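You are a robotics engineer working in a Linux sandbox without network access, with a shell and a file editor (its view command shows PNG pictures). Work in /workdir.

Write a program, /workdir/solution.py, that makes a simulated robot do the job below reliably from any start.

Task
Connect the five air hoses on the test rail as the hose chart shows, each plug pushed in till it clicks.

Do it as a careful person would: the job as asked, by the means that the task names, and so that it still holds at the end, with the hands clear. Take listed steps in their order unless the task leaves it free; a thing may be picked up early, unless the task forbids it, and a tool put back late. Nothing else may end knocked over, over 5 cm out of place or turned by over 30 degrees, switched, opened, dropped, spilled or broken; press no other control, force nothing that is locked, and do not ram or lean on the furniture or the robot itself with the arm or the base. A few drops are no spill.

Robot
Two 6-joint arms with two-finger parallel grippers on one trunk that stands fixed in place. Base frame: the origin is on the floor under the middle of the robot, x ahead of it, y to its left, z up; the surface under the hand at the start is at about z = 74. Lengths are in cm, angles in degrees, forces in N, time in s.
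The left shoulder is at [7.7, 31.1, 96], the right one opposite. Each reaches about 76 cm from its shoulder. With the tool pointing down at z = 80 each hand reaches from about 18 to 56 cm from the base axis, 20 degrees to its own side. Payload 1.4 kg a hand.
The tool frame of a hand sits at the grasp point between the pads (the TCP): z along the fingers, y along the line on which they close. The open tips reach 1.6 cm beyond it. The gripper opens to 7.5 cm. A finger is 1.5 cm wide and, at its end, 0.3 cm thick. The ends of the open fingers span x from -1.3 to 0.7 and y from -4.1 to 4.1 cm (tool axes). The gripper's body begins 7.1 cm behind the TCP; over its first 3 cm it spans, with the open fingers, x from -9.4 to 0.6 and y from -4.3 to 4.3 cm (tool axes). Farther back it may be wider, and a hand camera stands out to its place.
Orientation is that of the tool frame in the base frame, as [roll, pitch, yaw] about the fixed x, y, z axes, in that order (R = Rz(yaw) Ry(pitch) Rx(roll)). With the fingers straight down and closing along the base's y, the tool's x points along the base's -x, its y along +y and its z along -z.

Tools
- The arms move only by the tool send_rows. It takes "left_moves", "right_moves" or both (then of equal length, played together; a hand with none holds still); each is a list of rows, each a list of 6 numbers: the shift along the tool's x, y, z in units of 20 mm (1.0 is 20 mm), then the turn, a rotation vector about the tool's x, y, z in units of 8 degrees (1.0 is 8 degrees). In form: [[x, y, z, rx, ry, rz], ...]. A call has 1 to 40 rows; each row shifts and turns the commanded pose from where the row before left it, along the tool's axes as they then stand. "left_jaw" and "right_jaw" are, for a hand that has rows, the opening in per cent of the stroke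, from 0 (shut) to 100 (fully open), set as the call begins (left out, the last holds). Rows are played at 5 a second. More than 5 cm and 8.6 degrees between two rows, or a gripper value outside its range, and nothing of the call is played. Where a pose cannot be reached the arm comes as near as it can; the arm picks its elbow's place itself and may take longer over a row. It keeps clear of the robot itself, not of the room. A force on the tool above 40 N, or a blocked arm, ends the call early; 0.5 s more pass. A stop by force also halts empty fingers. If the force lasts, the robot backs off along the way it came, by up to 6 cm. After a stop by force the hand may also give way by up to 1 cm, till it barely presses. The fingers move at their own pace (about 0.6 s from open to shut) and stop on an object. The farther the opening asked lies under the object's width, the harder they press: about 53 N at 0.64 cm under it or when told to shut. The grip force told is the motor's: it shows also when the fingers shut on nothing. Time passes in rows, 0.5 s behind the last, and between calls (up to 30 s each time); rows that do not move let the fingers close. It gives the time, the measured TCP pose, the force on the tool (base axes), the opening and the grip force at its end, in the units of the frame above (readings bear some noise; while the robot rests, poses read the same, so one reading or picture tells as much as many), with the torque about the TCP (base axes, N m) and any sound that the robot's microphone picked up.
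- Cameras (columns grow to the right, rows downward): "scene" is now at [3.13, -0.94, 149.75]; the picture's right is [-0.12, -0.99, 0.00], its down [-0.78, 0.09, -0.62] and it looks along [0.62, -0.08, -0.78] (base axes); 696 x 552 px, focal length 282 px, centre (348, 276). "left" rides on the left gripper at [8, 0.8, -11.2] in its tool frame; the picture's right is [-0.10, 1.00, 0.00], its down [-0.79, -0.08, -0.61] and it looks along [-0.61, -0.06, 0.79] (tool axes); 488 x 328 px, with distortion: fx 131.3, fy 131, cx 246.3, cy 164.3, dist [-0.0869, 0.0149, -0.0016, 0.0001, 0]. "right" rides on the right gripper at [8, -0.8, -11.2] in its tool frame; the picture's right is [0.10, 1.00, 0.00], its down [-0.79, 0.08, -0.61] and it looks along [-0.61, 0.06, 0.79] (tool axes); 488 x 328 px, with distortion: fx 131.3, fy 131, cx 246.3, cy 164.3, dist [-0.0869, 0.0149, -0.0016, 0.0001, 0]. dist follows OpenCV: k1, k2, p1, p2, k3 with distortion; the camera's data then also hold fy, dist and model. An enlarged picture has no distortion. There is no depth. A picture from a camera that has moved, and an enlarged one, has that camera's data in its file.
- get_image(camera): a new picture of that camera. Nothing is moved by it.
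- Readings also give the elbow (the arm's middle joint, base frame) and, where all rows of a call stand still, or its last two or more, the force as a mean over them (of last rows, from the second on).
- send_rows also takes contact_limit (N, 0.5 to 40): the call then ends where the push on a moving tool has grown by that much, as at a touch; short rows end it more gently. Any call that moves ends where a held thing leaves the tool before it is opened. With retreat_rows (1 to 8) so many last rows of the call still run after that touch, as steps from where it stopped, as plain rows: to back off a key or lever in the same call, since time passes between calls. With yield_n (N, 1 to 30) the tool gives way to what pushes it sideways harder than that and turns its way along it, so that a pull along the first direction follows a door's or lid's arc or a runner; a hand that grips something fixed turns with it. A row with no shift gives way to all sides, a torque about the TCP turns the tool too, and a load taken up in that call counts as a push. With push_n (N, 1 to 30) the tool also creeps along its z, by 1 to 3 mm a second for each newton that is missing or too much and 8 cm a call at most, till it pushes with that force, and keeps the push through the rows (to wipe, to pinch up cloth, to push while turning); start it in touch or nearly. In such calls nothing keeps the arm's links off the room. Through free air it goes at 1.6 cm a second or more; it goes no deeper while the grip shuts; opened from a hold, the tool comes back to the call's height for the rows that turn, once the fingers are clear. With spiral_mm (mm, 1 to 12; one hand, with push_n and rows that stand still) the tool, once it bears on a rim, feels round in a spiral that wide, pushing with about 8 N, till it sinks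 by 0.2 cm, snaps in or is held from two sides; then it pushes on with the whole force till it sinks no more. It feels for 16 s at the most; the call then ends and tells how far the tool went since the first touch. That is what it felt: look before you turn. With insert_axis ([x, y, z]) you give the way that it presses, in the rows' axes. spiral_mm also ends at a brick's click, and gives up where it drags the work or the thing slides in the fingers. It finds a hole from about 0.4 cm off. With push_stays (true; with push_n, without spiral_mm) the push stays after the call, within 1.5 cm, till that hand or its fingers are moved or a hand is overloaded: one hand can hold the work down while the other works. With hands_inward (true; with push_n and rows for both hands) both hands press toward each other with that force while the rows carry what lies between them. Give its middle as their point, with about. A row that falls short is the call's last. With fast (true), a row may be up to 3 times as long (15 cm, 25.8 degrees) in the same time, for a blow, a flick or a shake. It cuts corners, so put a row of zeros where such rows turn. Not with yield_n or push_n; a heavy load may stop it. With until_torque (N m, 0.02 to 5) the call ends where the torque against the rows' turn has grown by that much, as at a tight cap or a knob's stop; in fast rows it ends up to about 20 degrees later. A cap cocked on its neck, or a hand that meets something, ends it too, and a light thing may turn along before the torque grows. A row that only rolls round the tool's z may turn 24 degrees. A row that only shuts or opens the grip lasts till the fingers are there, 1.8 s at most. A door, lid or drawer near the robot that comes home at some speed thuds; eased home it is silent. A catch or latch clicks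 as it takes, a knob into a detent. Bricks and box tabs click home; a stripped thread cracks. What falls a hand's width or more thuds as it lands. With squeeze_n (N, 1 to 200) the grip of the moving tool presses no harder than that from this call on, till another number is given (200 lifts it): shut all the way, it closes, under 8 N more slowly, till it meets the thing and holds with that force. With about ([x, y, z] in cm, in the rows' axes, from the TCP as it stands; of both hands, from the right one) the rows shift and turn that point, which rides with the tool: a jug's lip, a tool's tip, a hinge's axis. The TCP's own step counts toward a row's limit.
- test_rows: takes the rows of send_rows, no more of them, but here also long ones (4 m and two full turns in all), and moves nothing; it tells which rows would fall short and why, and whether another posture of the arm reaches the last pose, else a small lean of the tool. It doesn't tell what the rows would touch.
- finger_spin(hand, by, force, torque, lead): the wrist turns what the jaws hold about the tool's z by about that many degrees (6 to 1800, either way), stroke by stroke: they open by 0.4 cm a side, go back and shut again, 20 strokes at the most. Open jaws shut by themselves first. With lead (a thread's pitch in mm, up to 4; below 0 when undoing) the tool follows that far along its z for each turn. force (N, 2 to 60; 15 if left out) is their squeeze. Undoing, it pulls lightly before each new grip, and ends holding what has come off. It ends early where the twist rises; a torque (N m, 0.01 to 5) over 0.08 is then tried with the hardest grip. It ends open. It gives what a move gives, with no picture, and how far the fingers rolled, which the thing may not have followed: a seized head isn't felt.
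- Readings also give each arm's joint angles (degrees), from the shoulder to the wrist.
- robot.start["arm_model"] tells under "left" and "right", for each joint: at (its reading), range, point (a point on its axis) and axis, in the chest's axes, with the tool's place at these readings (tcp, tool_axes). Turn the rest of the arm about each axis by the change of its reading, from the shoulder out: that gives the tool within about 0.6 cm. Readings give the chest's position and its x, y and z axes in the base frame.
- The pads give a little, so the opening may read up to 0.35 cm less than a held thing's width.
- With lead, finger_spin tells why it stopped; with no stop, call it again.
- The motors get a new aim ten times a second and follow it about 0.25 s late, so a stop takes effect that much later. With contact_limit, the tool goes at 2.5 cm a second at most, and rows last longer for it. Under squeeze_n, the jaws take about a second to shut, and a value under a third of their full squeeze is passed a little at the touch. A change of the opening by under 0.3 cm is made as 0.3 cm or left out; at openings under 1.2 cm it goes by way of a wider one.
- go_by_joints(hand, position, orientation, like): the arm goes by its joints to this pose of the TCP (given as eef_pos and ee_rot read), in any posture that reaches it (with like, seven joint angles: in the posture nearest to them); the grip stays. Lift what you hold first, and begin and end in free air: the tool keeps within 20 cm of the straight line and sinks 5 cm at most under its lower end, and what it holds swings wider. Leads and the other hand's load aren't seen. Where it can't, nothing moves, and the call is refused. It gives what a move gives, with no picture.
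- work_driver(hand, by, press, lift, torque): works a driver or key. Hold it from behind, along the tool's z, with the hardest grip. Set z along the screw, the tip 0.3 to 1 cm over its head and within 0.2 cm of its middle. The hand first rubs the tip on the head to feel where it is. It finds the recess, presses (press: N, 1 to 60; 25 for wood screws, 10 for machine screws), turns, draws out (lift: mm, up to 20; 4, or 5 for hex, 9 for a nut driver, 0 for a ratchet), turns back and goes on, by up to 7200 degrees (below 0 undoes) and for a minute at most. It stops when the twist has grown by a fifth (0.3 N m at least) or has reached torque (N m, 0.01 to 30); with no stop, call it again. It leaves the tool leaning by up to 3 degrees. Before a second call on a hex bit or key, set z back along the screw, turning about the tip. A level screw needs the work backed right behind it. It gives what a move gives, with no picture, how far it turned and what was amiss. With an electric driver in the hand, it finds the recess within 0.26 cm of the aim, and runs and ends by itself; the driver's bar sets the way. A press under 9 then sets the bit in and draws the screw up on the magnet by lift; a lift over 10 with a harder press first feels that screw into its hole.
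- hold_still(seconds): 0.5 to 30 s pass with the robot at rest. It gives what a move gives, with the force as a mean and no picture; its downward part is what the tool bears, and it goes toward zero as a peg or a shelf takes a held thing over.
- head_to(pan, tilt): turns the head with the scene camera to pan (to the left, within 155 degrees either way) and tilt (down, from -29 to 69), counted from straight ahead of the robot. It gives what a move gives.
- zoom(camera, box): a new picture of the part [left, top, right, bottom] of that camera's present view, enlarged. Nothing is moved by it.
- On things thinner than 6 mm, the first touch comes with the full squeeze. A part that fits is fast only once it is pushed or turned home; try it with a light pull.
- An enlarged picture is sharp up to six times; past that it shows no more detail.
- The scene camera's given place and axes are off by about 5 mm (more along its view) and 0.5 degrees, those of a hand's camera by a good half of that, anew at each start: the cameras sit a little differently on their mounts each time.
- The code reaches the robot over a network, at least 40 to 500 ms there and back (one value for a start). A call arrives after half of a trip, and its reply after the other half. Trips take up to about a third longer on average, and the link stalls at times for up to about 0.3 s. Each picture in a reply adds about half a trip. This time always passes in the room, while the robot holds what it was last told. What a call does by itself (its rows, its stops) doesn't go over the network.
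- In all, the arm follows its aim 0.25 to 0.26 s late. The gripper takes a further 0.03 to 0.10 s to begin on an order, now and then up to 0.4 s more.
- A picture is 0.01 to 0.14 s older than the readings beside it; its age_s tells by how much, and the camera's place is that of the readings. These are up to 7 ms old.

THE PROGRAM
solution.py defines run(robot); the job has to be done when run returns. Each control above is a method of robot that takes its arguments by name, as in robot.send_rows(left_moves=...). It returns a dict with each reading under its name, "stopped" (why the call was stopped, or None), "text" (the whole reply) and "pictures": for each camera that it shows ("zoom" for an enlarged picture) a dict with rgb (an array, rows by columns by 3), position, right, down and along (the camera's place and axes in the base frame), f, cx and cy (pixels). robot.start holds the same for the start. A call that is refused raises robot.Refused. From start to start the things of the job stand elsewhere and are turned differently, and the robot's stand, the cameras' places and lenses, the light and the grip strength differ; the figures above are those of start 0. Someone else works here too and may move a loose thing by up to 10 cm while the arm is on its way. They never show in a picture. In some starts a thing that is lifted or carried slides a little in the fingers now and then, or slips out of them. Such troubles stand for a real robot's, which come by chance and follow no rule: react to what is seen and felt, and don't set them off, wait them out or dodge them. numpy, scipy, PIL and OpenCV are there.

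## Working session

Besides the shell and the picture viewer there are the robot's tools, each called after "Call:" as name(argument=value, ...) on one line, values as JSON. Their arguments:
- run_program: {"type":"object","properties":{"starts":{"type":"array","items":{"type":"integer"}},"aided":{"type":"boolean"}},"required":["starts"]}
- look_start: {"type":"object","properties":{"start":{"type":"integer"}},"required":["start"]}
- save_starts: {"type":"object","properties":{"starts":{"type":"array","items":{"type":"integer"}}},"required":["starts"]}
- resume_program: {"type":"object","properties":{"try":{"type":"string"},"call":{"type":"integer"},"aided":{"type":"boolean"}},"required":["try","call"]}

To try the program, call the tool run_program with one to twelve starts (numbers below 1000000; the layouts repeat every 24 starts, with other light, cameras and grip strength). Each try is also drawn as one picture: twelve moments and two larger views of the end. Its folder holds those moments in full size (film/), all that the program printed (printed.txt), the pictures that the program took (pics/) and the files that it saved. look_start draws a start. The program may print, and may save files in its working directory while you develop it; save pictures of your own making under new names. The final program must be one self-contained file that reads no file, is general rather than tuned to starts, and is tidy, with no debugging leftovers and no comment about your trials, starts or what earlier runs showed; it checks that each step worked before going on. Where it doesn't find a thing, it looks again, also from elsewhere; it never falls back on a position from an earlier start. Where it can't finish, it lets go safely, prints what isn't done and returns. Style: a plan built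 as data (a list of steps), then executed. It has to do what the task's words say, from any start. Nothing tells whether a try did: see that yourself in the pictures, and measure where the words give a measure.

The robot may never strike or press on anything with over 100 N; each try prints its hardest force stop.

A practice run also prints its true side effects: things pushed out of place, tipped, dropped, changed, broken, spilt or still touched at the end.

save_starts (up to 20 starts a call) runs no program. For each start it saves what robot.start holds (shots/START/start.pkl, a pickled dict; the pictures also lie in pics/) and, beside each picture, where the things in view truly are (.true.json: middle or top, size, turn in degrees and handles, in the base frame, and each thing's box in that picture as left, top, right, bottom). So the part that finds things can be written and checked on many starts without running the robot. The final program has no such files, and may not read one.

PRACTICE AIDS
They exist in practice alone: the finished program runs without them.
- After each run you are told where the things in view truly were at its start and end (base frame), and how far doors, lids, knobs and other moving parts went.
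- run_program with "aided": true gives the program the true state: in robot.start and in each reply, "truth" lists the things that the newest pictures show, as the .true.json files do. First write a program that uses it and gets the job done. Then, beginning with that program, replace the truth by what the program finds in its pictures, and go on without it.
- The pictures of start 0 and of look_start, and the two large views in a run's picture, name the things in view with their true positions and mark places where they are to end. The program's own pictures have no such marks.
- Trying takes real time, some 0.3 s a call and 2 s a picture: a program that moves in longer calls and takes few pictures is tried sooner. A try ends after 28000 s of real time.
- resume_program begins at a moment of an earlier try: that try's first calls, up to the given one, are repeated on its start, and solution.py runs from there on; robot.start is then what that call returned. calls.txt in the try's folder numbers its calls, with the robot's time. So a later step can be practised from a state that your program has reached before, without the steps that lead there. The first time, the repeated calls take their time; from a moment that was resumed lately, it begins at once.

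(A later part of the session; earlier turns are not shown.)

View /workdir/pics/a.png

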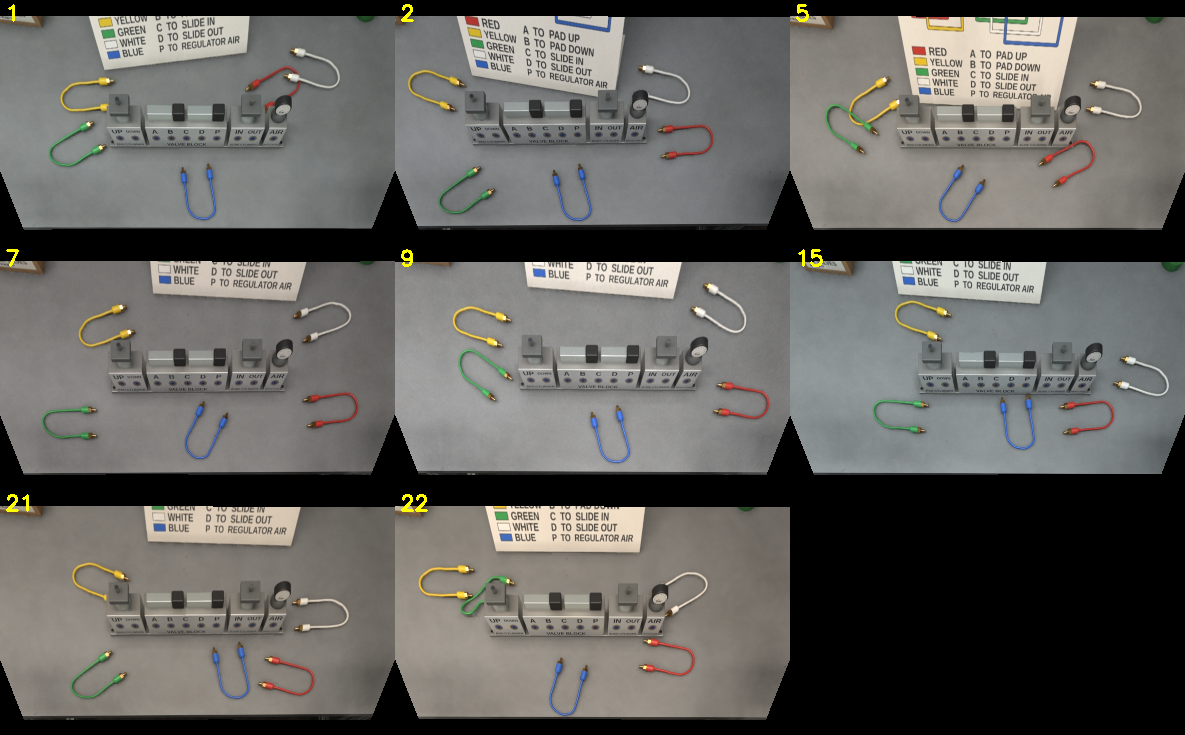

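```bash
cd /workdir; ls; ls dev; cat dev/geo.py
```

```text
dev
mont.py
pics
runs
shots
solution.py
start0
an1.py
an2.py
an3.py
an4.py
an5.py
arm.py
base.py
data.py
dbg.py
exp1.py
exp10.py
exp11.py
exp12.py
exp2.py
exp3.py
exp4.py
exp5.py
exp6.py
exp7.py
exp8.py
exp9.py
geo.py
mk.sh
plug.py
rail.py
show.py
t_pitch.py
t_plug.py
t_rail.py
t_shape.py
import numpy as np
import cv2
from scipy.optimize import least_squares
from scipy.spatial.transform import Rotation

UP = np.array([0.0, 0.0, 1.0])


def unit(v):
    v = np.asarray(v, float)
    return v / np.linalg.norm(v, axis=-1, keepdims=True)


def turn(vector):
    """Rotation matrix of a rotation vector (radians)."""
    return cv2.Rodrigues(np.asarray(vector, float))[0]


def turn_of(matrix):
    """Rotation vector (radians) of a rotation matrix."""
    sine = 0.5 * np.array([matrix[2, 1] - matrix[1, 2], matrix[0, 2] - matrix[2, 0], matrix[1, 0] - matrix[0, 1]])
    size = np.linalg.norm(sine) + 1e-12
    return sine / size * np.arctan2(size, 0.5 * (np.trace(matrix) - 1.0))


def frame(rotation, position):
    pose = np.eye(4)
    pose[:3, :3], pose[:3, 3] = rotation, position
    return pose


def inverse(pose):
    return frame(pose[:3, :3].T, -pose[:3, :3].T @ pose[:3, 3])


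def apply(pose, points):
    return np.asarray(points, float) @ pose[:3, :3].T + pose[:3, 3]


def shifted(pose, shift):
    return frame(pose[:3, :3], pose[:3, 3] + shift)


def difference(goal, pose):
    """The shift and the turn (base axes) that take a pose to the goal."""
    return np.r_[goal[:3, 3] - pose[:3, 3], turn_of(goal[:3, :3] @ pose[:3, :3].T)]


def squared_up(matrix):
    u, _, v = np.linalg.svd(np.asarray(matrix, float))
    return u @ v


def wrap(degrees):
    return (degrees + 180.0) % 360.0 - 180.0


def level(heading):
    """Level unit vector with this heading (degrees)."""
    return np.array([np.cos(np.radians(heading)), np.sin(np.radians(heading)), 0.0])


def heading_of(vector):
    return float(np.degrees(np.arctan2(vector[1], vector[0])))


def axes_along(direction):
    """Axes with x along the direction and y level."""
    x = unit(direction)
    y = unit(np.cross(UP, x))
    return np.column_stack([x, y, np.cross(x, y)])


def tool_axes(heading, tilt, roll=0.0):
    """Fingers down, leaning by tilt towards the heading, then rolled about the heading."""
    ahead = level(heading)
    y = np.cross(UP, ahead)
    z = np.sin(np.radians(tilt)) * ahead - np.cos(np.radians(tilt)) * UP
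    return turn(ahead * np.radians(roll)) @ np.column_stack([np.cross(y, z), y, z])


class View:
    """A picture without distortion, with its camera's pose."""

    def __init__(self, picture):
        self.rgb = np.asarray(picture["rgb"], np.float32)
        self.pose = frame(squared_up(np.column_stack([picture["right"], picture["down"], picture["along"]])),
                          picture["position"])
        self.f = float(picture["f"])
        self.centre = np.array([picture["cx"], picture["cy"]], float)
        self.size = np.array(self.rgb.shape[1::-1])

    def project(self, points, pose=None):
        local = apply(inverse(self.pose if pose is None else pose), points)
        return self.centre - 0.5 + self.f * local[..., :2] / np.maximum(local[..., 2:], 0.1)

    def ray(self, pixels):
        xy = (np.asarray(pixels, float) + 0.5 - self.centre) / self.f
        return np.concatenate([xy, np.ones(xy.shape[:-1] + (1,))], -1) @ self.pose[:3, :3].T

    def at_height(self, pixels, z):
        ray = self.ray(pixels)
        return self.pose[:3, 3] + ray * (z - self.pose[2, 3]) / np.minimum(ray[..., 2:], -1e-3)

    def inside(self, pixels, margin=1):
        return np.all((pixels >= margin) & (pixels <= self.size - 1 - margin), axis=-1)

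    def scale_at(self, point):
        """Pixels per cm at a point."""
        return self.f / max(apply(inverse(self.pose), point)[2], 1.0)


def sample(image, pixels):
    """Bilinear samples of an image at an array of pixel places with two leading axes."""
    pixels = np.asarray(pixels, np.float32)
    return cv2.remap(image, pixels[..., 0], pixels[..., 1], cv2.INTER_LINEAR, borderMode=cv2.BORDER_REPLICATE)


def peak_of(scores):
    """Best score of a map and its place (column, row) to a fraction of a cell."""
    row, col = np.unravel_index(np.argmax(scores), scores.shape)
    place = np.array([col, row], float)
    for axis, (line, at) in enumerate(((scores[row], col), (scores[:, col], row))):
        if 0 < at < len(line) - 1:
            bend = line[at - 1] - 2 * line[at] + line[at + 1]
            place[axis] += 0.5 * (line[at - 1] - line[at + 1]) / min(bend, -1e-9)
    return float(scores[row, col]), place
```

```bash
cd /workdir; cat dev/rail.py dev/plug.py
```

```text
PORTS = {"UP": 0.0, "DOWN": 4.2, "A": 10.0, "B": 14.2, "C": 18.4, "D": 22.6, "P": 26.8,
         "IN": 32.6, "OUT": 36.8, "AIR": 42.6}
PORT_U = np.array(list(PORTS.values()))
PORT_HEIGHT = 4.2
FACE_RES = 20
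FACE_U = (-5.0, 47.6)
FACE_V = (-6.0, 6.0)


def blueness(rgb):
    return (rgb[..., 2] - 0.5 * (rgb[..., 0] + rgb[..., 1])) / (rgb.sum(-1) + 30.0)


def ring_pattern(radius):
    """Blueness of a port's rings at these distances from its middle."""
    return np.interp(radius, [0.38, 0.5, 0.73, 0.83, 1.0, 1.12], [0.0, 1.0, 1.0, -0.8, -0.8, 0.0]).astype(np.float32)


class Rail:
    """The test rail. Its frame has its origin in the first port, x into the ports, y to the left, z up."""

    def __init__(self, pose):
        self.pose = pose
        self.patches = []

    @property
    def table_z(self):
        return self.pose[2, 3] - PORT_HEIGHT

    @property
    def heading(self):
        return heading_of(self.pose[:3, 0])

    def point(self, u, out=0.0, v=0.0):
        """The place u along the row of ports, out in front of the face and v above the ports."""
        u, out, v = np.broadcast_arrays(u, out, v)
        return apply(self.pose, np.stack([-out, -u, v], -1))

    def coordinates(self, points):
        """u, out and v of places."""
        local = apply(inverse(self.pose), points)
        return np.stack([-local[..., 1], -local[..., 0], local[..., 2]], -1)

    @staticmethod
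    def posed(x):
        return Rail(frame(turn([0, 0, x[3]]), x[:3]))

    @classmethod
    def find(cls, view, table_z):
        """Looks for the row of ten rings in a wide view."""
        middle = view.at_height(view.size / 2.0, table_z + PORT_HEIGHT)
        scale = view.scale_at(middle)
        squash = abs(unit(middle - view.pose[:3, 3])[0])
        half = np.ceil(1.5 * scale * np.array([1, squash])).astype(int)
        cols, rows = np.meshgrid(np.arange(-half[0], half[0] + 1), np.arange(-half[1], half[1] + 1))
        pattern = ring_pattern(np.hypot(cols, rows / squash) / scale)
        image = cv2.GaussianBlur(blueness(view.rgb), (0, 0), 0.7)
        match = cv2.matchTemplate(image, pattern, cv2.TM_CCOEFF_NORMED)
        rows, cols = np.nonzero((match == cv2.dilate(match, np.ones((9, 9)))) & (match > 0.5))
        best = np.argsort(-match[rows, cols])[:30]
        pixels = np.column_stack([cols[best], rows[best]]) + half
        places = view.at_height(pixels, table_z + PORT_HEIGHT)[:, :2]
        top = (0.0, None)
        for first in places:
            for second in places:
                span = np.linalg.norm(second - first)
                if span < 12 or (second - first)[1] > -0.7 * span:
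                    continue
                for i, j in zip(*np.nonzero(np.abs(PORT_U[None] - PORT_U[:, None] - span) < 0.04 * span)):
                    row = first + np.outer((PORT_U - PORT_U[i]) / (PORT_U[j] - PORT_U[i]), second - first)
                    gaps = np.linalg.norm(row[:, None] - places, axis=2)
                    score = np.clip(1.5 - gaps.min(1) / 0.5, 0, 1).sum()
                    if score > top[0]:
                        top = (score, row, gaps)
        if top[0] < 7.0:
            return None
        _, row, gaps = top
        seen = gaps.min(1) < 0.7
        guess = np.r_[row[0], table_z + PORT_HEIGHT, np.radians(heading_of(row[-1] - row[0]) + 90)]
        return cls.fitted(guess, [(view, u, pixels[k]) for u, k in zip(PORT_U[seen], gaps.argmin(1)[seen])])

    @classmethod
    def fitted(cls, guess, sightings):
        def misses(x):
            rail = cls.posed(x)
            return np.concatenate([view.project(rail.point(u)) - pixel for view, u, pixel in sightings])
        return cls.posed(least_squares(misses, guess, loss="soft_l1").x)

    def flatten(self, view, pose=None):
        """The face as the view shows it, seen square on, and where the view covers it."""
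        u = np.arange(FACE_U[0] * FACE_RES, FACE_U[1] * FACE_RES) / FACE_RES
        v = -np.arange(FACE_V[0] * FACE_RES, FACE_V[1] * FACE_RES) / FACE_RES
        pixels = view.project(self.point(u[None], 0.0, v[:, None]), pose)
        return sample(view.rgb, pixels), view.inside(pixels)

    @staticmethod
    def cell(u, v):
        return np.round([(u - FACE_U[0]) * FACE_RES, (FACE_V[1] - v) * FACE_RES]).astype(int)

    def refined(self, views):
        """A closer fit to enlarged views, with the face's print kept as patches to steer by."""
        half, reach = int(1.3 * FACE_RES), int(0.8 * FACE_RES)
        steps = np.arange(-half, half + 1) / FACE_RES
        pattern = ring_pattern(np.hypot(*np.meshgrid(steps, steps)))
        sightings = []
        for view in views:
            face, covered = self.flatten(view)
            for u in PORT_U:
                col, row = self.cell(u, 0.0)
                window = np.s_[row - half - reach:row + half + reach + 1, col - half - reach:col + half + reach + 1]
                if covered[window].all():
                    score, place = peak_of(cv2.matchTemplate(blueness(face[window]), pattern, cv2.TM_CCOEFF_NORMED))
                    du, dv = (place - reach) / FACE_RES
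                    if score > 0.7:
                        sightings.append((view, u, view.project(self.point(u + du, 0.0, -dv))))
        if len({u for _, u, _ in sightings}) < 8:
            return None
        rail = self.fitted(np.r_[self.pose[:3, 3], np.radians(self.heading)], sightings)
        faces, covers = zip(*(rail.flatten(view) for view in views))
        covers = np.array(covers, np.float32)[..., None]
        rail.cut_patches((np.array(faces) * covers).sum(0) / np.maximum(covers.sum(0), 1.0))
        return rail

    @staticmethod
    def print_of(face):
        """Shading-free picture of what is printed on the face."""
        return cv2.GaussianBlur(np.log(face[..., 0] + face[..., 1] + 25.0), (0, 0), 1.0)

    def cut_patches(self, face):
        image = self.print_of(face)
        spots = [(u + du, dv, 0.6, 0.6) for u in PORT_U for du in (-0.65, 0.65) for dv in (-0.65, 0.65)]
        spots += [(u + du, 2.7, 0.85, 0.95) for u in PORT_U for du in (-1.1, 0.0, 1.1)]
        for first, last in ((-1.2, 5.4), (13.0, 23.8), (31.4, 38.0), (41.3, 43.9)):
            spots += [(u, -2.7, 0.8, 0.62) for u in np.linspace(first, last, int((last - first) / 1.0) + 1)]
        for u, v, half_u, half_v in spots:
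            (col, row), half = self.cell(u, v), (np.array([half_u, half_v]) * FACE_RES).astype(int)
            patch = image[row - half[1]:row + half[1] + 1, col - half[0]:col + half[0] + 1].copy()
            if patch.std() > 0.12:
                self.patches.append((np.array([col, row]), half, patch))

    def match_maps(self, view, pose, reach):
        face, covered = self.flatten(view, pose)
        pad = int(reach * FACE_RES)
        image = np.pad(self.print_of(face), pad, mode="edge")
        maps = []
        for cell, half, patch in self.patches:
            (left, top), (right, bottom) = cell - half, cell + half + 1
            if covered[top:bottom, left:right].all():
                window = image[top:bottom + 2 * pad, left:right + 2 * pad]
                maps.append((cell, cv2.matchTemplate(window, patch, cv2.TM_CCOEFF_NORMED)))
        return maps, pad

    def locate_camera(self, view, guess, reach):
        """The true pose of a camera that sees the face, from a guess that is off by up to reach (cm) there.

        Returns the pose and the number of patches that agree with it, or None.
        """
        pose = guess
        maps, pad = self.match_maps(view, pose, reach)
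        if len(maps) < 6:
            return None
        votes = sum(cv2.dilate(np.clip(scores - 0.55, 0, None) ** 2, np.ones((5, 5))) for _, scores in maps)
        du, dv = (peak_of(cv2.GaussianBlur(votes, (0, 0), 2.0))[1] - pad) / FACE_RES
        pose = shifted(pose, self.point(0.0) - self.point(du, 0.0, -dv))
        for window, least in ((0.5, 0.78), (0.3, 0.82), (0.15, 0.85)):
            maps, pad = self.match_maps(view, pose, window)
            places, pixels = [], []
            for cell, scores in maps:
                score, place = peak_of(scores)
                if score > least and np.abs(place - pad).max() < pad:
                    u, v = np.array([cell, cell + place - pad]).T / FACE_RES
                    both = self.point(FACE_U[0] + u, 0.0, FACE_V[1] - v)
                    places.append(both[0])
                    pixels.append(view.project(both[1], pose))
            if len(places) < 6:
                return None
            places, pixels = np.array(places), np.array(pixels)
            pivot, start = places.mean(0), pose
            scale = view.scale_at(pivot)

            def moved(x):
                rotation = turn(x[3:])
                return frame(rotation, pivot - rotation @ pivot + x[:3]) @ start

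            def misses(x):
                trial = moved(x)
                seen = (view.project(places, trial) - pixels) / (0.025 * scale)
                return np.r_[seen.ravel(), turn_of(trial[:3, :3] @ guess[:3, :3].T) / np.radians(3.0)]

            fit = least_squares(misses, np.zeros(6), loss="cauchy", f_scale=1.5)
            pose = moved(fit.x)
        agreeing = int((np.linalg.norm(fit.fun[:-3].reshape(-1, 2), axis=1) < 3.0).sum())
        return (pose, agreeing) if agreeing >= 6 else None



PLUG_LENGTH = 4.3
BODY_RADIUS = 0.8
REAR_RADIUS = 0.46
SHOULDER, BODY_END, NUT_END = 0.4, 2.3, 3.1
HUES = {"red": (0.62, 0.19, 0.19), "yellow": (0.48, 0.41, 0.11), "green": (0.19, 0.55, 0.26),
        "blue": (0.15, 0.28, 0.57), "white": (0.333, 0.333, 0.333), "brass": (0.52, 0.35, 0.13)}


class Plug:
    """Where a plug is: the middle of its rear end and the direction of its pin."""

    def __init__(self, rear, axis):
        self.rear, self.axis = np.asarray(rear, float), unit(axis)

    def at(self, along):
        return self.rear + np.multiply.outer(along, self.axis)

    @property
    def tip(self):
        return self.at(PLUG_LENGTH)

    def carried(self, pose):
        return Plug(apply(pose, self.rear), pose[:3, :3] @ self.axis)

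    def outline(self, eye):
        """Points on the outline of the coloured body as seen from the eye, their tangents, and which face the nut."""
        ahead = (eye - self.rear) @ self.axis
        radial = eye - self.at(ahead)
        gap = max(np.linalg.norm(radial), 1.05 * BODY_RADIUS)
        near = unit(radial)
        side = np.cross(self.axis, near)
        slope = (BODY_RADIUS - REAR_RADIUS) / SHOULDER
        wall = np.arccos(BODY_RADIUS / gap)
        cone = np.arccos(np.clip((REAR_RADIUS + slope * ahead) / gap, np.cos(2.5), 1.0))
        arc = (np.arange(8) + 0.5) / 8
        half = np.vstack([np.column_stack([np.interp(arc, [0, 1], [SHOULDER, BODY_END]), np.full(8, wall), np.zeros(8)]),
                          np.column_stack([np.full(8, SHOULDER), wall + arc * (cone - wall), np.ones(8)]),
                          np.column_stack([np.full(8, BODY_END), arc * wall * 0.85, np.ones(8)])])
        along, angle, curved = np.vstack([half, half * [1, -1, 1]]).T
        spoke = np.outer(np.cos(angle), near) + np.outer(np.sin(angle), side)
        tangents = np.where(curved[:, None] > 0, np.cross(self.axis, spoke), self.axis)
        return self.at(along) + BODY_RADIUS * spoke, tangents, along == BODY_END


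def tones(rgb):
    """Hue (the shares of red, green and blue) and a shading-weighted brightness of each pixel."""
    total = rgb.sum(-1, keepdims=True) + 18.0
    return np.concatenate([(rgb + 6.0) / total, 0.22 * np.log(total)], -1).astype(np.float32)


def edge_scores(tone, pixels, normals, at_nut, colour, gap):
    """How much each place looks like the plug's outline, with the plug against the normal's way."""
    inner, outer = sample(tone, pixels - gap * normals), sample(tone, pixels + gap * normals)
    off_in, off_out = (np.linalg.norm(side[..., :3] - HUES[colour], axis=-1) for side in (inner, outer))
    if colour == "white":
        step = np.where(at_nut, off_out - off_in, np.abs(inner[..., 3] - outer[..., 3]) + np.maximum(off_out - off_in, 0))
    else:
        step = off_out - off_in
    return np.maximum(step, 0) / (0.12 + np.abs(step)) * np.exp(-(off_in / 0.25) ** 2)


def projected_outline(view, plug):
    points, tangents, at_nut = plug.outline(view.pose[:3, 3])
    pixels = view.project(points)
    normals = unit(view.project(points + 0.01 * tangents) - pixels + 1e-9)[:, ::-1] * [1, -1]
    normals *= np.sign(((pixels - view.project(plug.at(1.35))) * normals).sum(1, keepdims=True))
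    return pixels, normals, at_nut


def fit_plug(view, colour, guess, reach, prior):
    """Fits a plug to its outline, from a guess that is off by up to reach (cm) across the view.

    prior gives further misses of a trial plug. Returns the plug and the share of its outline that was seen.
    """
    tone = tones(cv2.GaussianBlur(view.rgb, (0, 0), 0.8))
    scale = view.scale_at(guess.at(1.35))
    pixels, normals, at_nut = projected_outline(view, guess)
    steps = np.arange(-reach, reach + 0.01, 0.05)
    shifts = np.stack(np.meshgrid(steps, steps), -1).reshape(-1, 1, 2)
    scores = edge_scores(tone, pixels + scale * shifts, normals, at_nut, colour, 0.09 * scale).mean(1)
    plug = Plug(guess.rear + view.pose[:3, :2] @ shifts[np.argmax(scores), 0], guess.axis)
    for window in (0.22, 0.14, 0.08, 0.06):
        pixels, normals, at_nut = projected_outline(view, plug)
        offsets = np.linspace(-window, window, 29) * scale
        scores = edge_scores(tone, pixels + offsets[:, None, None] * normals, normals, at_nut, colour, max(0.035 * scale, 1.2))
        peak = offsets[np.argmax(scores * (1 - 0.2 * (offsets[:, None] / offsets[-1]) ** 2), 0)]
        weights = scores ** 4 * (np.abs(offsets[:, None] - peak) < 0.06 * scale) + 1e-12
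        edges = pixels + normals * ((weights * offsets[:, None]).sum(0) / weights.sum(0))[:, None]
        trust = np.clip(scores.max(0) / 0.3, 0, 1)
        start = plug

        def moved(x):
            axis = unit(start.axis + axes_along(start.axis)[:, 1:] @ x[3:])
            return Plug(start.at(1.35) + x[:3] - 1.35 * axis, axis)

        def misses(x):
            trial = moved(x)
            seen = ((view.project(trial.outline(view.pose[:3, 3])[0]) - edges) * normals).sum(1) / (0.03 * scale)
            return np.r_[trust * np.sign(seen) * np.sqrt(np.log1p(seen ** 2)), prior(trial)]

        fit = least_squares(misses, np.zeros(5), max_nfev=12)
        plug = moved(fit.x)
    return plug, float(np.mean((np.abs(fit.fun[:len(trust)]) < trust) & (trust > 0.6)))
```

```bash
cd /workdir; cat dev/arm.py dev/data.py dev/dbg.py dev/show.py dev/exp10.py dev/exp11.py; cat dev/mk.sh
```

```text
STIFFNESS = np.array([80.0, 80.0, 80.0, 12.0, 12.0, 12.0])
STICTION = np.radians([0.4, 0.65, 0.55, 0.45, 0.5, 0.45]) * [1, 1, -1, 1, 1, 1]
STILL = [0.0] * 6


class Link:
    """The connection to the robot, with its latest readings and the sounds it has heard."""

    def __init__(self, robot):
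        self.robot, self.reply = robot, robot.start

    def call(self, name, **arguments):
        self.reply = getattr(self.robot, name)(**arguments)
        return self.reply

    def zoom(self, camera, box):
        return View(self.robot.zoom(camera=camera, box=[int(round(edge)) for edge in box])["pictures"]["zoom"])


class Arm:
    """One arm. It tracks its command, and learns how far its readings are from where it truly is."""

    def __init__(self, link, name):
        self.link, self.name = link, name
        self.side = 1.0 if name == "left" else -1.0
        start = link.robot.start
        model = start["arm_model"][name]
        chest = frame(np.transpose(start["chest axes"]), start["chest position"])
        self.real = np.linalg.norm(model["axis"], axis=1) > 0.5
        self.home = np.radians(model["at"])[self.real]
        self.limits = np.radians(model["range"])[self.real].T
        self.pivots = apply(chest, np.array(model["point"])[self.real])
        self.axes = unit(np.array(model["axis"])[self.real]) @ chest[:3, :3].T
        self.tool = chest @ frame(squared_up(np.transpose(model["tool_axes"])), model["tcp"])
        self.aim = self.reading
        self.bias = np.zeros(9)
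        self.doubt = np.diag(np.r_[np.radians([0.7, 0.9, 0.9, 2.0, 2.0, 2.0]), 0.4, 0.6, 0.6] ** 2)

    def read(self, key):
        return self.link.reply[f"{self.name}_{key}"]

    @property
    def reading(self):
        return frame(Rotation.from_euler("xyz", self.read("ee_rot"), degrees=True).as_matrix(), self.read("eef_pos"))

    @property
    def joints(self):
        return self.solve(self.reading, np.radians(self.read("joint angles"))[self.real])[0]

    def chain(self, joints):
        """The tool's pose, the joints' places and the Jacobian at these joint angles."""
        rotation, shift = np.eye(3), np.zeros(3)
        pivots, axes = np.empty((6, 3)), np.empty((6, 3))
        for i, angle in enumerate(joints - self.home):
            pivots[i], axes[i] = rotation @ self.pivots[i] + shift, rotation @ self.axes[i]
            rotation = rotation @ turn(self.axes[i] * angle)
            shift = pivots[i] - rotation @ self.pivots[i]
        pose = frame(rotation, shift) @ self.tool
        return pose, pivots, np.vstack([np.cross(axes, pose[:3, 3] - pivots).T, axes.T])

    def solve(self, pose, joints=None):
        """Joint angles for a pose of the tool, and by how much (cm) they miss it."""
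        joints = self.home if joints is None else joints
        weights = np.array([1.0, 1.0, 1.0, 20.0, 20.0, 20.0])
        for _ in range(30):
            now, _, jacobian = self.chain(joints)
            miss, jacobian = weights * difference(pose, now), weights[:, None] * jacobian
            step = np.linalg.solve(jacobian.T @ jacobian + np.eye(6), jacobian.T @ miss)
            moved = np.clip(joints + step * min(1.0, 0.5 / (np.abs(step).max() + 1e-9)), *self.limits)
            if np.abs(moved - joints).max() < 2e-5:
                break
            joints = moved
        return joints, float(np.linalg.norm(miss))

    def true_pose(self, joints=None):
        joints = self.joints if joints is None else joints
        return shifted(self.chain(joints + self.bias[:6])[0], self.bias[6:])

    def joints_for(self, pose, seed=None):
        """The joint readings at which the tool truly has this pose, and the miss."""
        seed = self.joints if seed is None else seed
        joints, miss = self.solve(shifted(pose, -self.bias[6:]), seed + self.bias[:6])
        return joints - self.bias[:6], miss

    def learn(self, pose):
        """Takes in that the tool truly has this pose now."""
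        joints = self.joints
        self.doubt += np.diag(np.r_[np.full(6, np.radians(0.15)), np.full(3, 0.1)] ** 2)
        slopes = np.hstack([self.chain(joints + self.bias[:6])[2], np.eye(6, 3)])
        noise = np.diag([0.02, 0.02, 0.02, 0.002, 0.002, 0.002]) ** 2
        gain = self.doubt @ slopes.T @ np.linalg.inv(slopes @ self.doubt @ slopes.T + noise)
        for _ in range(2):
            self.bias += gain @ difference(pose, self.true_pose(joints))
        self.doubt -= gain @ slopes @ self.doubt

    def play(self, aims, pace=2.5, jaw=None, rest=0, **options):
        """Commands the tool through these poses, by pace (cm) a row at most. Returns why it stopped, if it did."""
        rows = []
        for aim in aims:
            step = difference(aim, self.aim)
            spin = self.aim[:3, :3].T @ step[3:]
            count = int(max(np.linalg.norm(step[:3]) / pace, np.degrees(np.linalg.norm(spin)) / min(3 * pace, 8.0))) + 1
            for i in range(count):
                axes = self.aim[:3, :3] @ turn(spin * i / count)
                rows.append((np.r_[axes.T @ step[:3] / 2.0, np.degrees(spin) / 8.0] / count).tolist())
            self.aim = aim
        rows += [STILL] * rest
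        if jaw is not None:
            options[self.name + "_jaw"] = jaw
        for first in range(0, len(rows), 40):
            reply = self.link.call("send_rows", **{self.name + "_moves": rows[first:first + 40]}, **options)
            if reply["stopped"]:
                self.aim = self.reading
                return reply["stopped"]
        return None

    def play_joints(self, path, **options):
        return self.play([self.chain(joints)[0] for joints in path], **options)

    def move(self, *poses, **options):
        """Moves through true poses of the tool."""
        path = [self.joints]
        for pose in poses:
            path.append(self.joints_for(pose, path[-1])[0])
        return self.play_joints(path[1:], **options)

    @staticmethod
    def shaken(joints):
        """A dying shake about these angles, which leaves no joint stuck short of its command."""
        return [joints + STICTION * size * (-1) ** i for i, size in enumerate(np.linspace(1.7, 0.5, 7)) for _ in range(2)] + [joints]
import pickle,glob
def survey(s):
    return pickle.load(open(glob.glob(f'/workdir/runs/0[01][019]_start{s}/log.pkl')[0],'rb'))
def load_rail(L):
    rail=Rail.find(View([l for l in L if l['tag']=='wide'][0]['pic']),74.0)
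    return rail.refined([View(l['pic']) for l in L if l['tag']=='face'])


import pickle, time
np.set_printoptions(precision=2, suppress=True, linewidth=170)
LOG = []
TRUTH = [None]
def _zoom(self, camera, box, tag=''):
    z = self.robot.zoom(camera=camera, box=[int(round(edge)) for edge in box])
    TRUTH[0] = z.get('truth')
    LOG.append(dict(tag=tag, cam=camera, pic=z['pictures']['zoom'], truth=z.get('truth'), r={k: v for k, v in self.reply.items() if k not in ('pictures', 'truth')}))
    return View(z['pictures']['zoom'])
Link.zoom = _zoom
def tplugs(col):
    return [t for t in TRUTH[0] or [] if t['name'] == col + ' plug']
def tshow(t): return f"{t['centre']} {t['yaw']+90:.0f} {t['tilt']}"
def extra(r):
    return [l for l in r['text'].split('\n') if not l.startswith(('time_s','left_','right_','chest','head','left joints','right joints'))]
def savelog(): pickle.dump(LOG, open('log.pkl', 'wb'))
exec(open('/workdir/dev/geo.py').read()+open('/workdir/dev/rail.py').read()+open('/workdir/dev/plug.py').read()+open('/workdir/dev/data.py').read())
import time,sys
np.set_printoptions(precision=2,suppress=True,linewidth=160)
def load(run): return pickle.load(open(f'/workdir/runs/{run}/log.pkl','rb'))
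def tool_of(l):
    r,h=l['r'],l['cam']; return frame(Rotation.from_euler('xyz',r[h+'_ee_rot'],degrees=True).as_matrix(),r[h+'_eef_pos'])
def draw(view,plug,k=2,half=60,dots=True):
    c=view.project(plug.at(1.35)); x0,y0=(c-half).astype(int)
    M=np.array([[k,0,-k*x0+(k-1)/2],[0,k,-k*y0+(k-1)/2]],float)
    im=cv2.warpAffine(np.clip(255*(view.rgb/255)**0.7,0,255).astype(np.uint8),M,(int(2*half*k),int(2*half*k)),flags=cv2.INTER_CUBIC)
    if dots:
        for p in projected_outline(view,plug)[0]: cv2.circle(im,tuple(np.round(M@[*p,1]).astype(int)),1,(255,0,255),-1)
        cv2.circle(im,tuple(np.round(M@[*view.project(plug.tip),1]).astype(int)),3,(0,255,0),1)
    return im
def grid(ims,cols,out='/workdir/pics/a.png'):
    H=max(i.shape[0] for i in ims); W=max(i.shape[1] for i in ims); n=-(-len(ims)//cols)
    o=np.zeros((n*H,cols*W,3),np.uint8)
    for k,i in enumerate(ims): o[k//cols*H:k//cols*H+i.shape[0],k%cols*W:k%cols*W+i.shape[1]]=np.clip(i,0,255)
    cv2.imwrite(out,o[...,::-1])

TILT=40
def run(robot):
    link=Link(robot); arm=Arm(link,'right'); h='right'
    rail=load_rail(survey(3)); OFF=np.array([0.03,-0.85,-0.22])
    link.call('head_to',pan=0,tilt=55)
    arm.move(frame(tool_axes(0,0),[26,-46,102]),pace=4)
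    BOX=[164,100,324,208]
    def locate(v):
        tool=arm.reading; pred=arm.true_pose()
        r=rail.locate_camera(v,pred@inverse(tool)@v.pose,1.8)
        if r is None: print('no rail'); return 0
        arm.learn(r[0]@inverse(v.pose)@tool)
        e=difference(arm.true_pose(),pred)
        if np.abs(e[:3]).max()>0.15: print('  surprise',e[:3],np.degrees(e[3:]))
        return r[1]
    held=None
    def look(tag=''):
        nonlocal held
        v=link.zoom(h,BOX,'held blue'); tool=arm.reading
        g=held.carried(tool)
        p,q=fit_plug(v,'blue',g,0.7,lambda p:np.r_[p.axis@tool[:3,1]/0.02,(p.at(1.35)-g.at(1.35))/0.5])
        held=p.carried(inverse(tool)); n=locate(v)
        w=held.carried(arm.true_pose())
        print(tag,f'q{q:.2f} n{n} s{-held.rear@held.axis:.2f}','tip',rail.coordinates(w.tip),f'hd {heading_of(w.axis)-rail.heading:.1f} p {np.degrees(np.arcsin(w.axis[2])):.1f}',tshow(min(tplugs('blue'),key=lambda t:np.linalg.norm(t['centre']-w.at(2)))),arm.read('contact_force'),extra(link.reply) or '')
        return w
    def pose_for(u,out):
        y=unit([0,1,0]-held.axis*held.axis[1])
        return frame(rail.pose[:3,:3],rail.point(u,out))@inverse(frame(np.column_stack([held.axis,y,np.cross(held.axis,y)]),held.tip))
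    arm.move(frame(tool_axes(0,TILT),[36,-20,92]),frame(tool_axes(0,TILT),rail.point(30,7,3)),jaw=45,pace=4)
    locate(link.zoom(h,[124,80,364,240])); print(np.degrees(arm.bias[:6]),arm.bias[6:])
    for u in (42.6,26.8):
        link.zoom(h,[4,2,484,324])
        t=min([t for t in tplugs('blue') if t['centre'][2]<77],key=lambda t:t['centre'][1]); print('pick',tshow(t))
        ax=level(t['yaw']+90); lying=Plug(t['centre']+OFF-2.15*ax,ax)
        g=frame(tool_axes(t['yaw']+90,TILT),lying.at(0.7)+[0,0,0.75])
        arm.move(shifted(arm.true_pose(),[0,0,3]),shifted(g,[0,0,7]),shifted(g,[0,0,3]),jaw=45)
        link.zoom(h,BOX,'lying blue')
        arm.play_joints(arm.shaken(arm.joints_for(shifted(g,[0,0,1.2]))[0]))
        link.zoom(h,BOX,'lying blue')
        arm.move(shifted(g,[0,0,-1]),pace=0.7)
        print('down',arm.true_pose()[:3,3]-g[:3,3],arm.read('contact_force'))
        arm.play([],jaw=0,rest=3)
        held=lying.carried(inverse(arm.true_pose()))
        arm.move(shifted(g,[0,0,4]),pace=1)
        arm.move(pose_for(u,4),pose_for(u,2),pace=2)
        look('held')
        for out in (1.0,0.4):
            goal=arm.joints_for(pose_for(u,out))[0]
            arm.play_joints(arm.shaken(goal))
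            look(f'out {out}')
        goal=arm.joints_for(pose_for(u,-0.5))[0]
        arm.play_joints(arm.shaken(goal)); look('in')
        J=arm.chain(goal)[2]; lever=arm.chain(goal)[0][:3,:3]@held.tip
        for F in (5,9,12,15,19,24):
            f=F*rail.pose[:3,0]
            arm.play_joints([goal+J.T@np.r_[f,np.cross(lever,f)]/100/STIFFNESS],pace=1.0,rest=1)
            look(f'F {F}')
            if 'click' in link.reply['text']: break
        arm.play_joints([arm.joints],pace=1.5)
        look('relax')
        arm.play([],jaw=36,rest=3)
        arm.move(shifted(arm.true_pose(),[-1.5,0,3]),shifted(arm.true_pose(),[-8,0,8]))
    savelog()

def run(robot):
    link=Link(robot); arm=Arm(link,'right'); h='right'
    tip=np.array([-2.4,0,2.95]); X=np.array([1.,0,0])
    p0=arm.reading; t0=apply(p0,tip)
    def show(tag):
        link.zoom(h,[164,100,324,208])
        print(tag,'tip',apply(arm.reading,tip)-t0,'rot',np.degrees(difference(arm.reading,p0)[3:]),arm.read('opening'),[tshow(t) for t in tplugs('blue') if t['centre'][2]>76],[e[:70] for e in extra(link.reply)])
    Q=turn([0,-np.radians(5),0]); g=frame(Q,t0-Q@t0+[0.2,0,-0.1])@p0
    goal=arm.solve(g,arm.joints)[0]
    J=arm.chain(goal)[2]; lever=g[:3,:3]@tip
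    def lean(F,rock=(0,0)):
        Q=turn(np.radians([0,*rock])); q=arm.solve(frame(Q,t0-Q@t0)@g,goal)[0]
        f=F*X; return q+J.T@np.r_[f,np.cross(lever,f)]/100/STIFFNESS
    up=[lean(F) for F in (6,12,18)]
    for k in range(2):
        path=[lean(18,(r*np.cos(a),r*np.sin(a))) for a,r in zip(np.arange(24)*np.pi/4,np.linspace(6,1,24))]
        arm.play_joints(up+path+up[::-1]+[goal],pace=4.5); show('rock18')
    arm.play([],jaw=30,rest=3); show('open')
    g=shifted(g,[-2.4,0,0]); goal=arm.solve(g,goal)[0]
    arm.play_joints(arm.shaken(goal)); arm.play([],jaw=12,rest=4); show('behind')
    g=shifted(g,[0.8,0,0]); goal=arm.solve(g,goal)[0]; J=arm.chain(goal)[2]; lever=g[:3,:3]@np.array([-0.5,0,1.4])
    for top in (12,18,24):
        up=[lean(F) for F in np.linspace(0,top,5)]
        arm.play_joints(up+up[-1:]*5+up[::-1],pace=2); show(f'thumb{top}')
    savelog()
#!/bin/bash
cd /workdir/dev; cat "$@" > /workdir/solution.py
```

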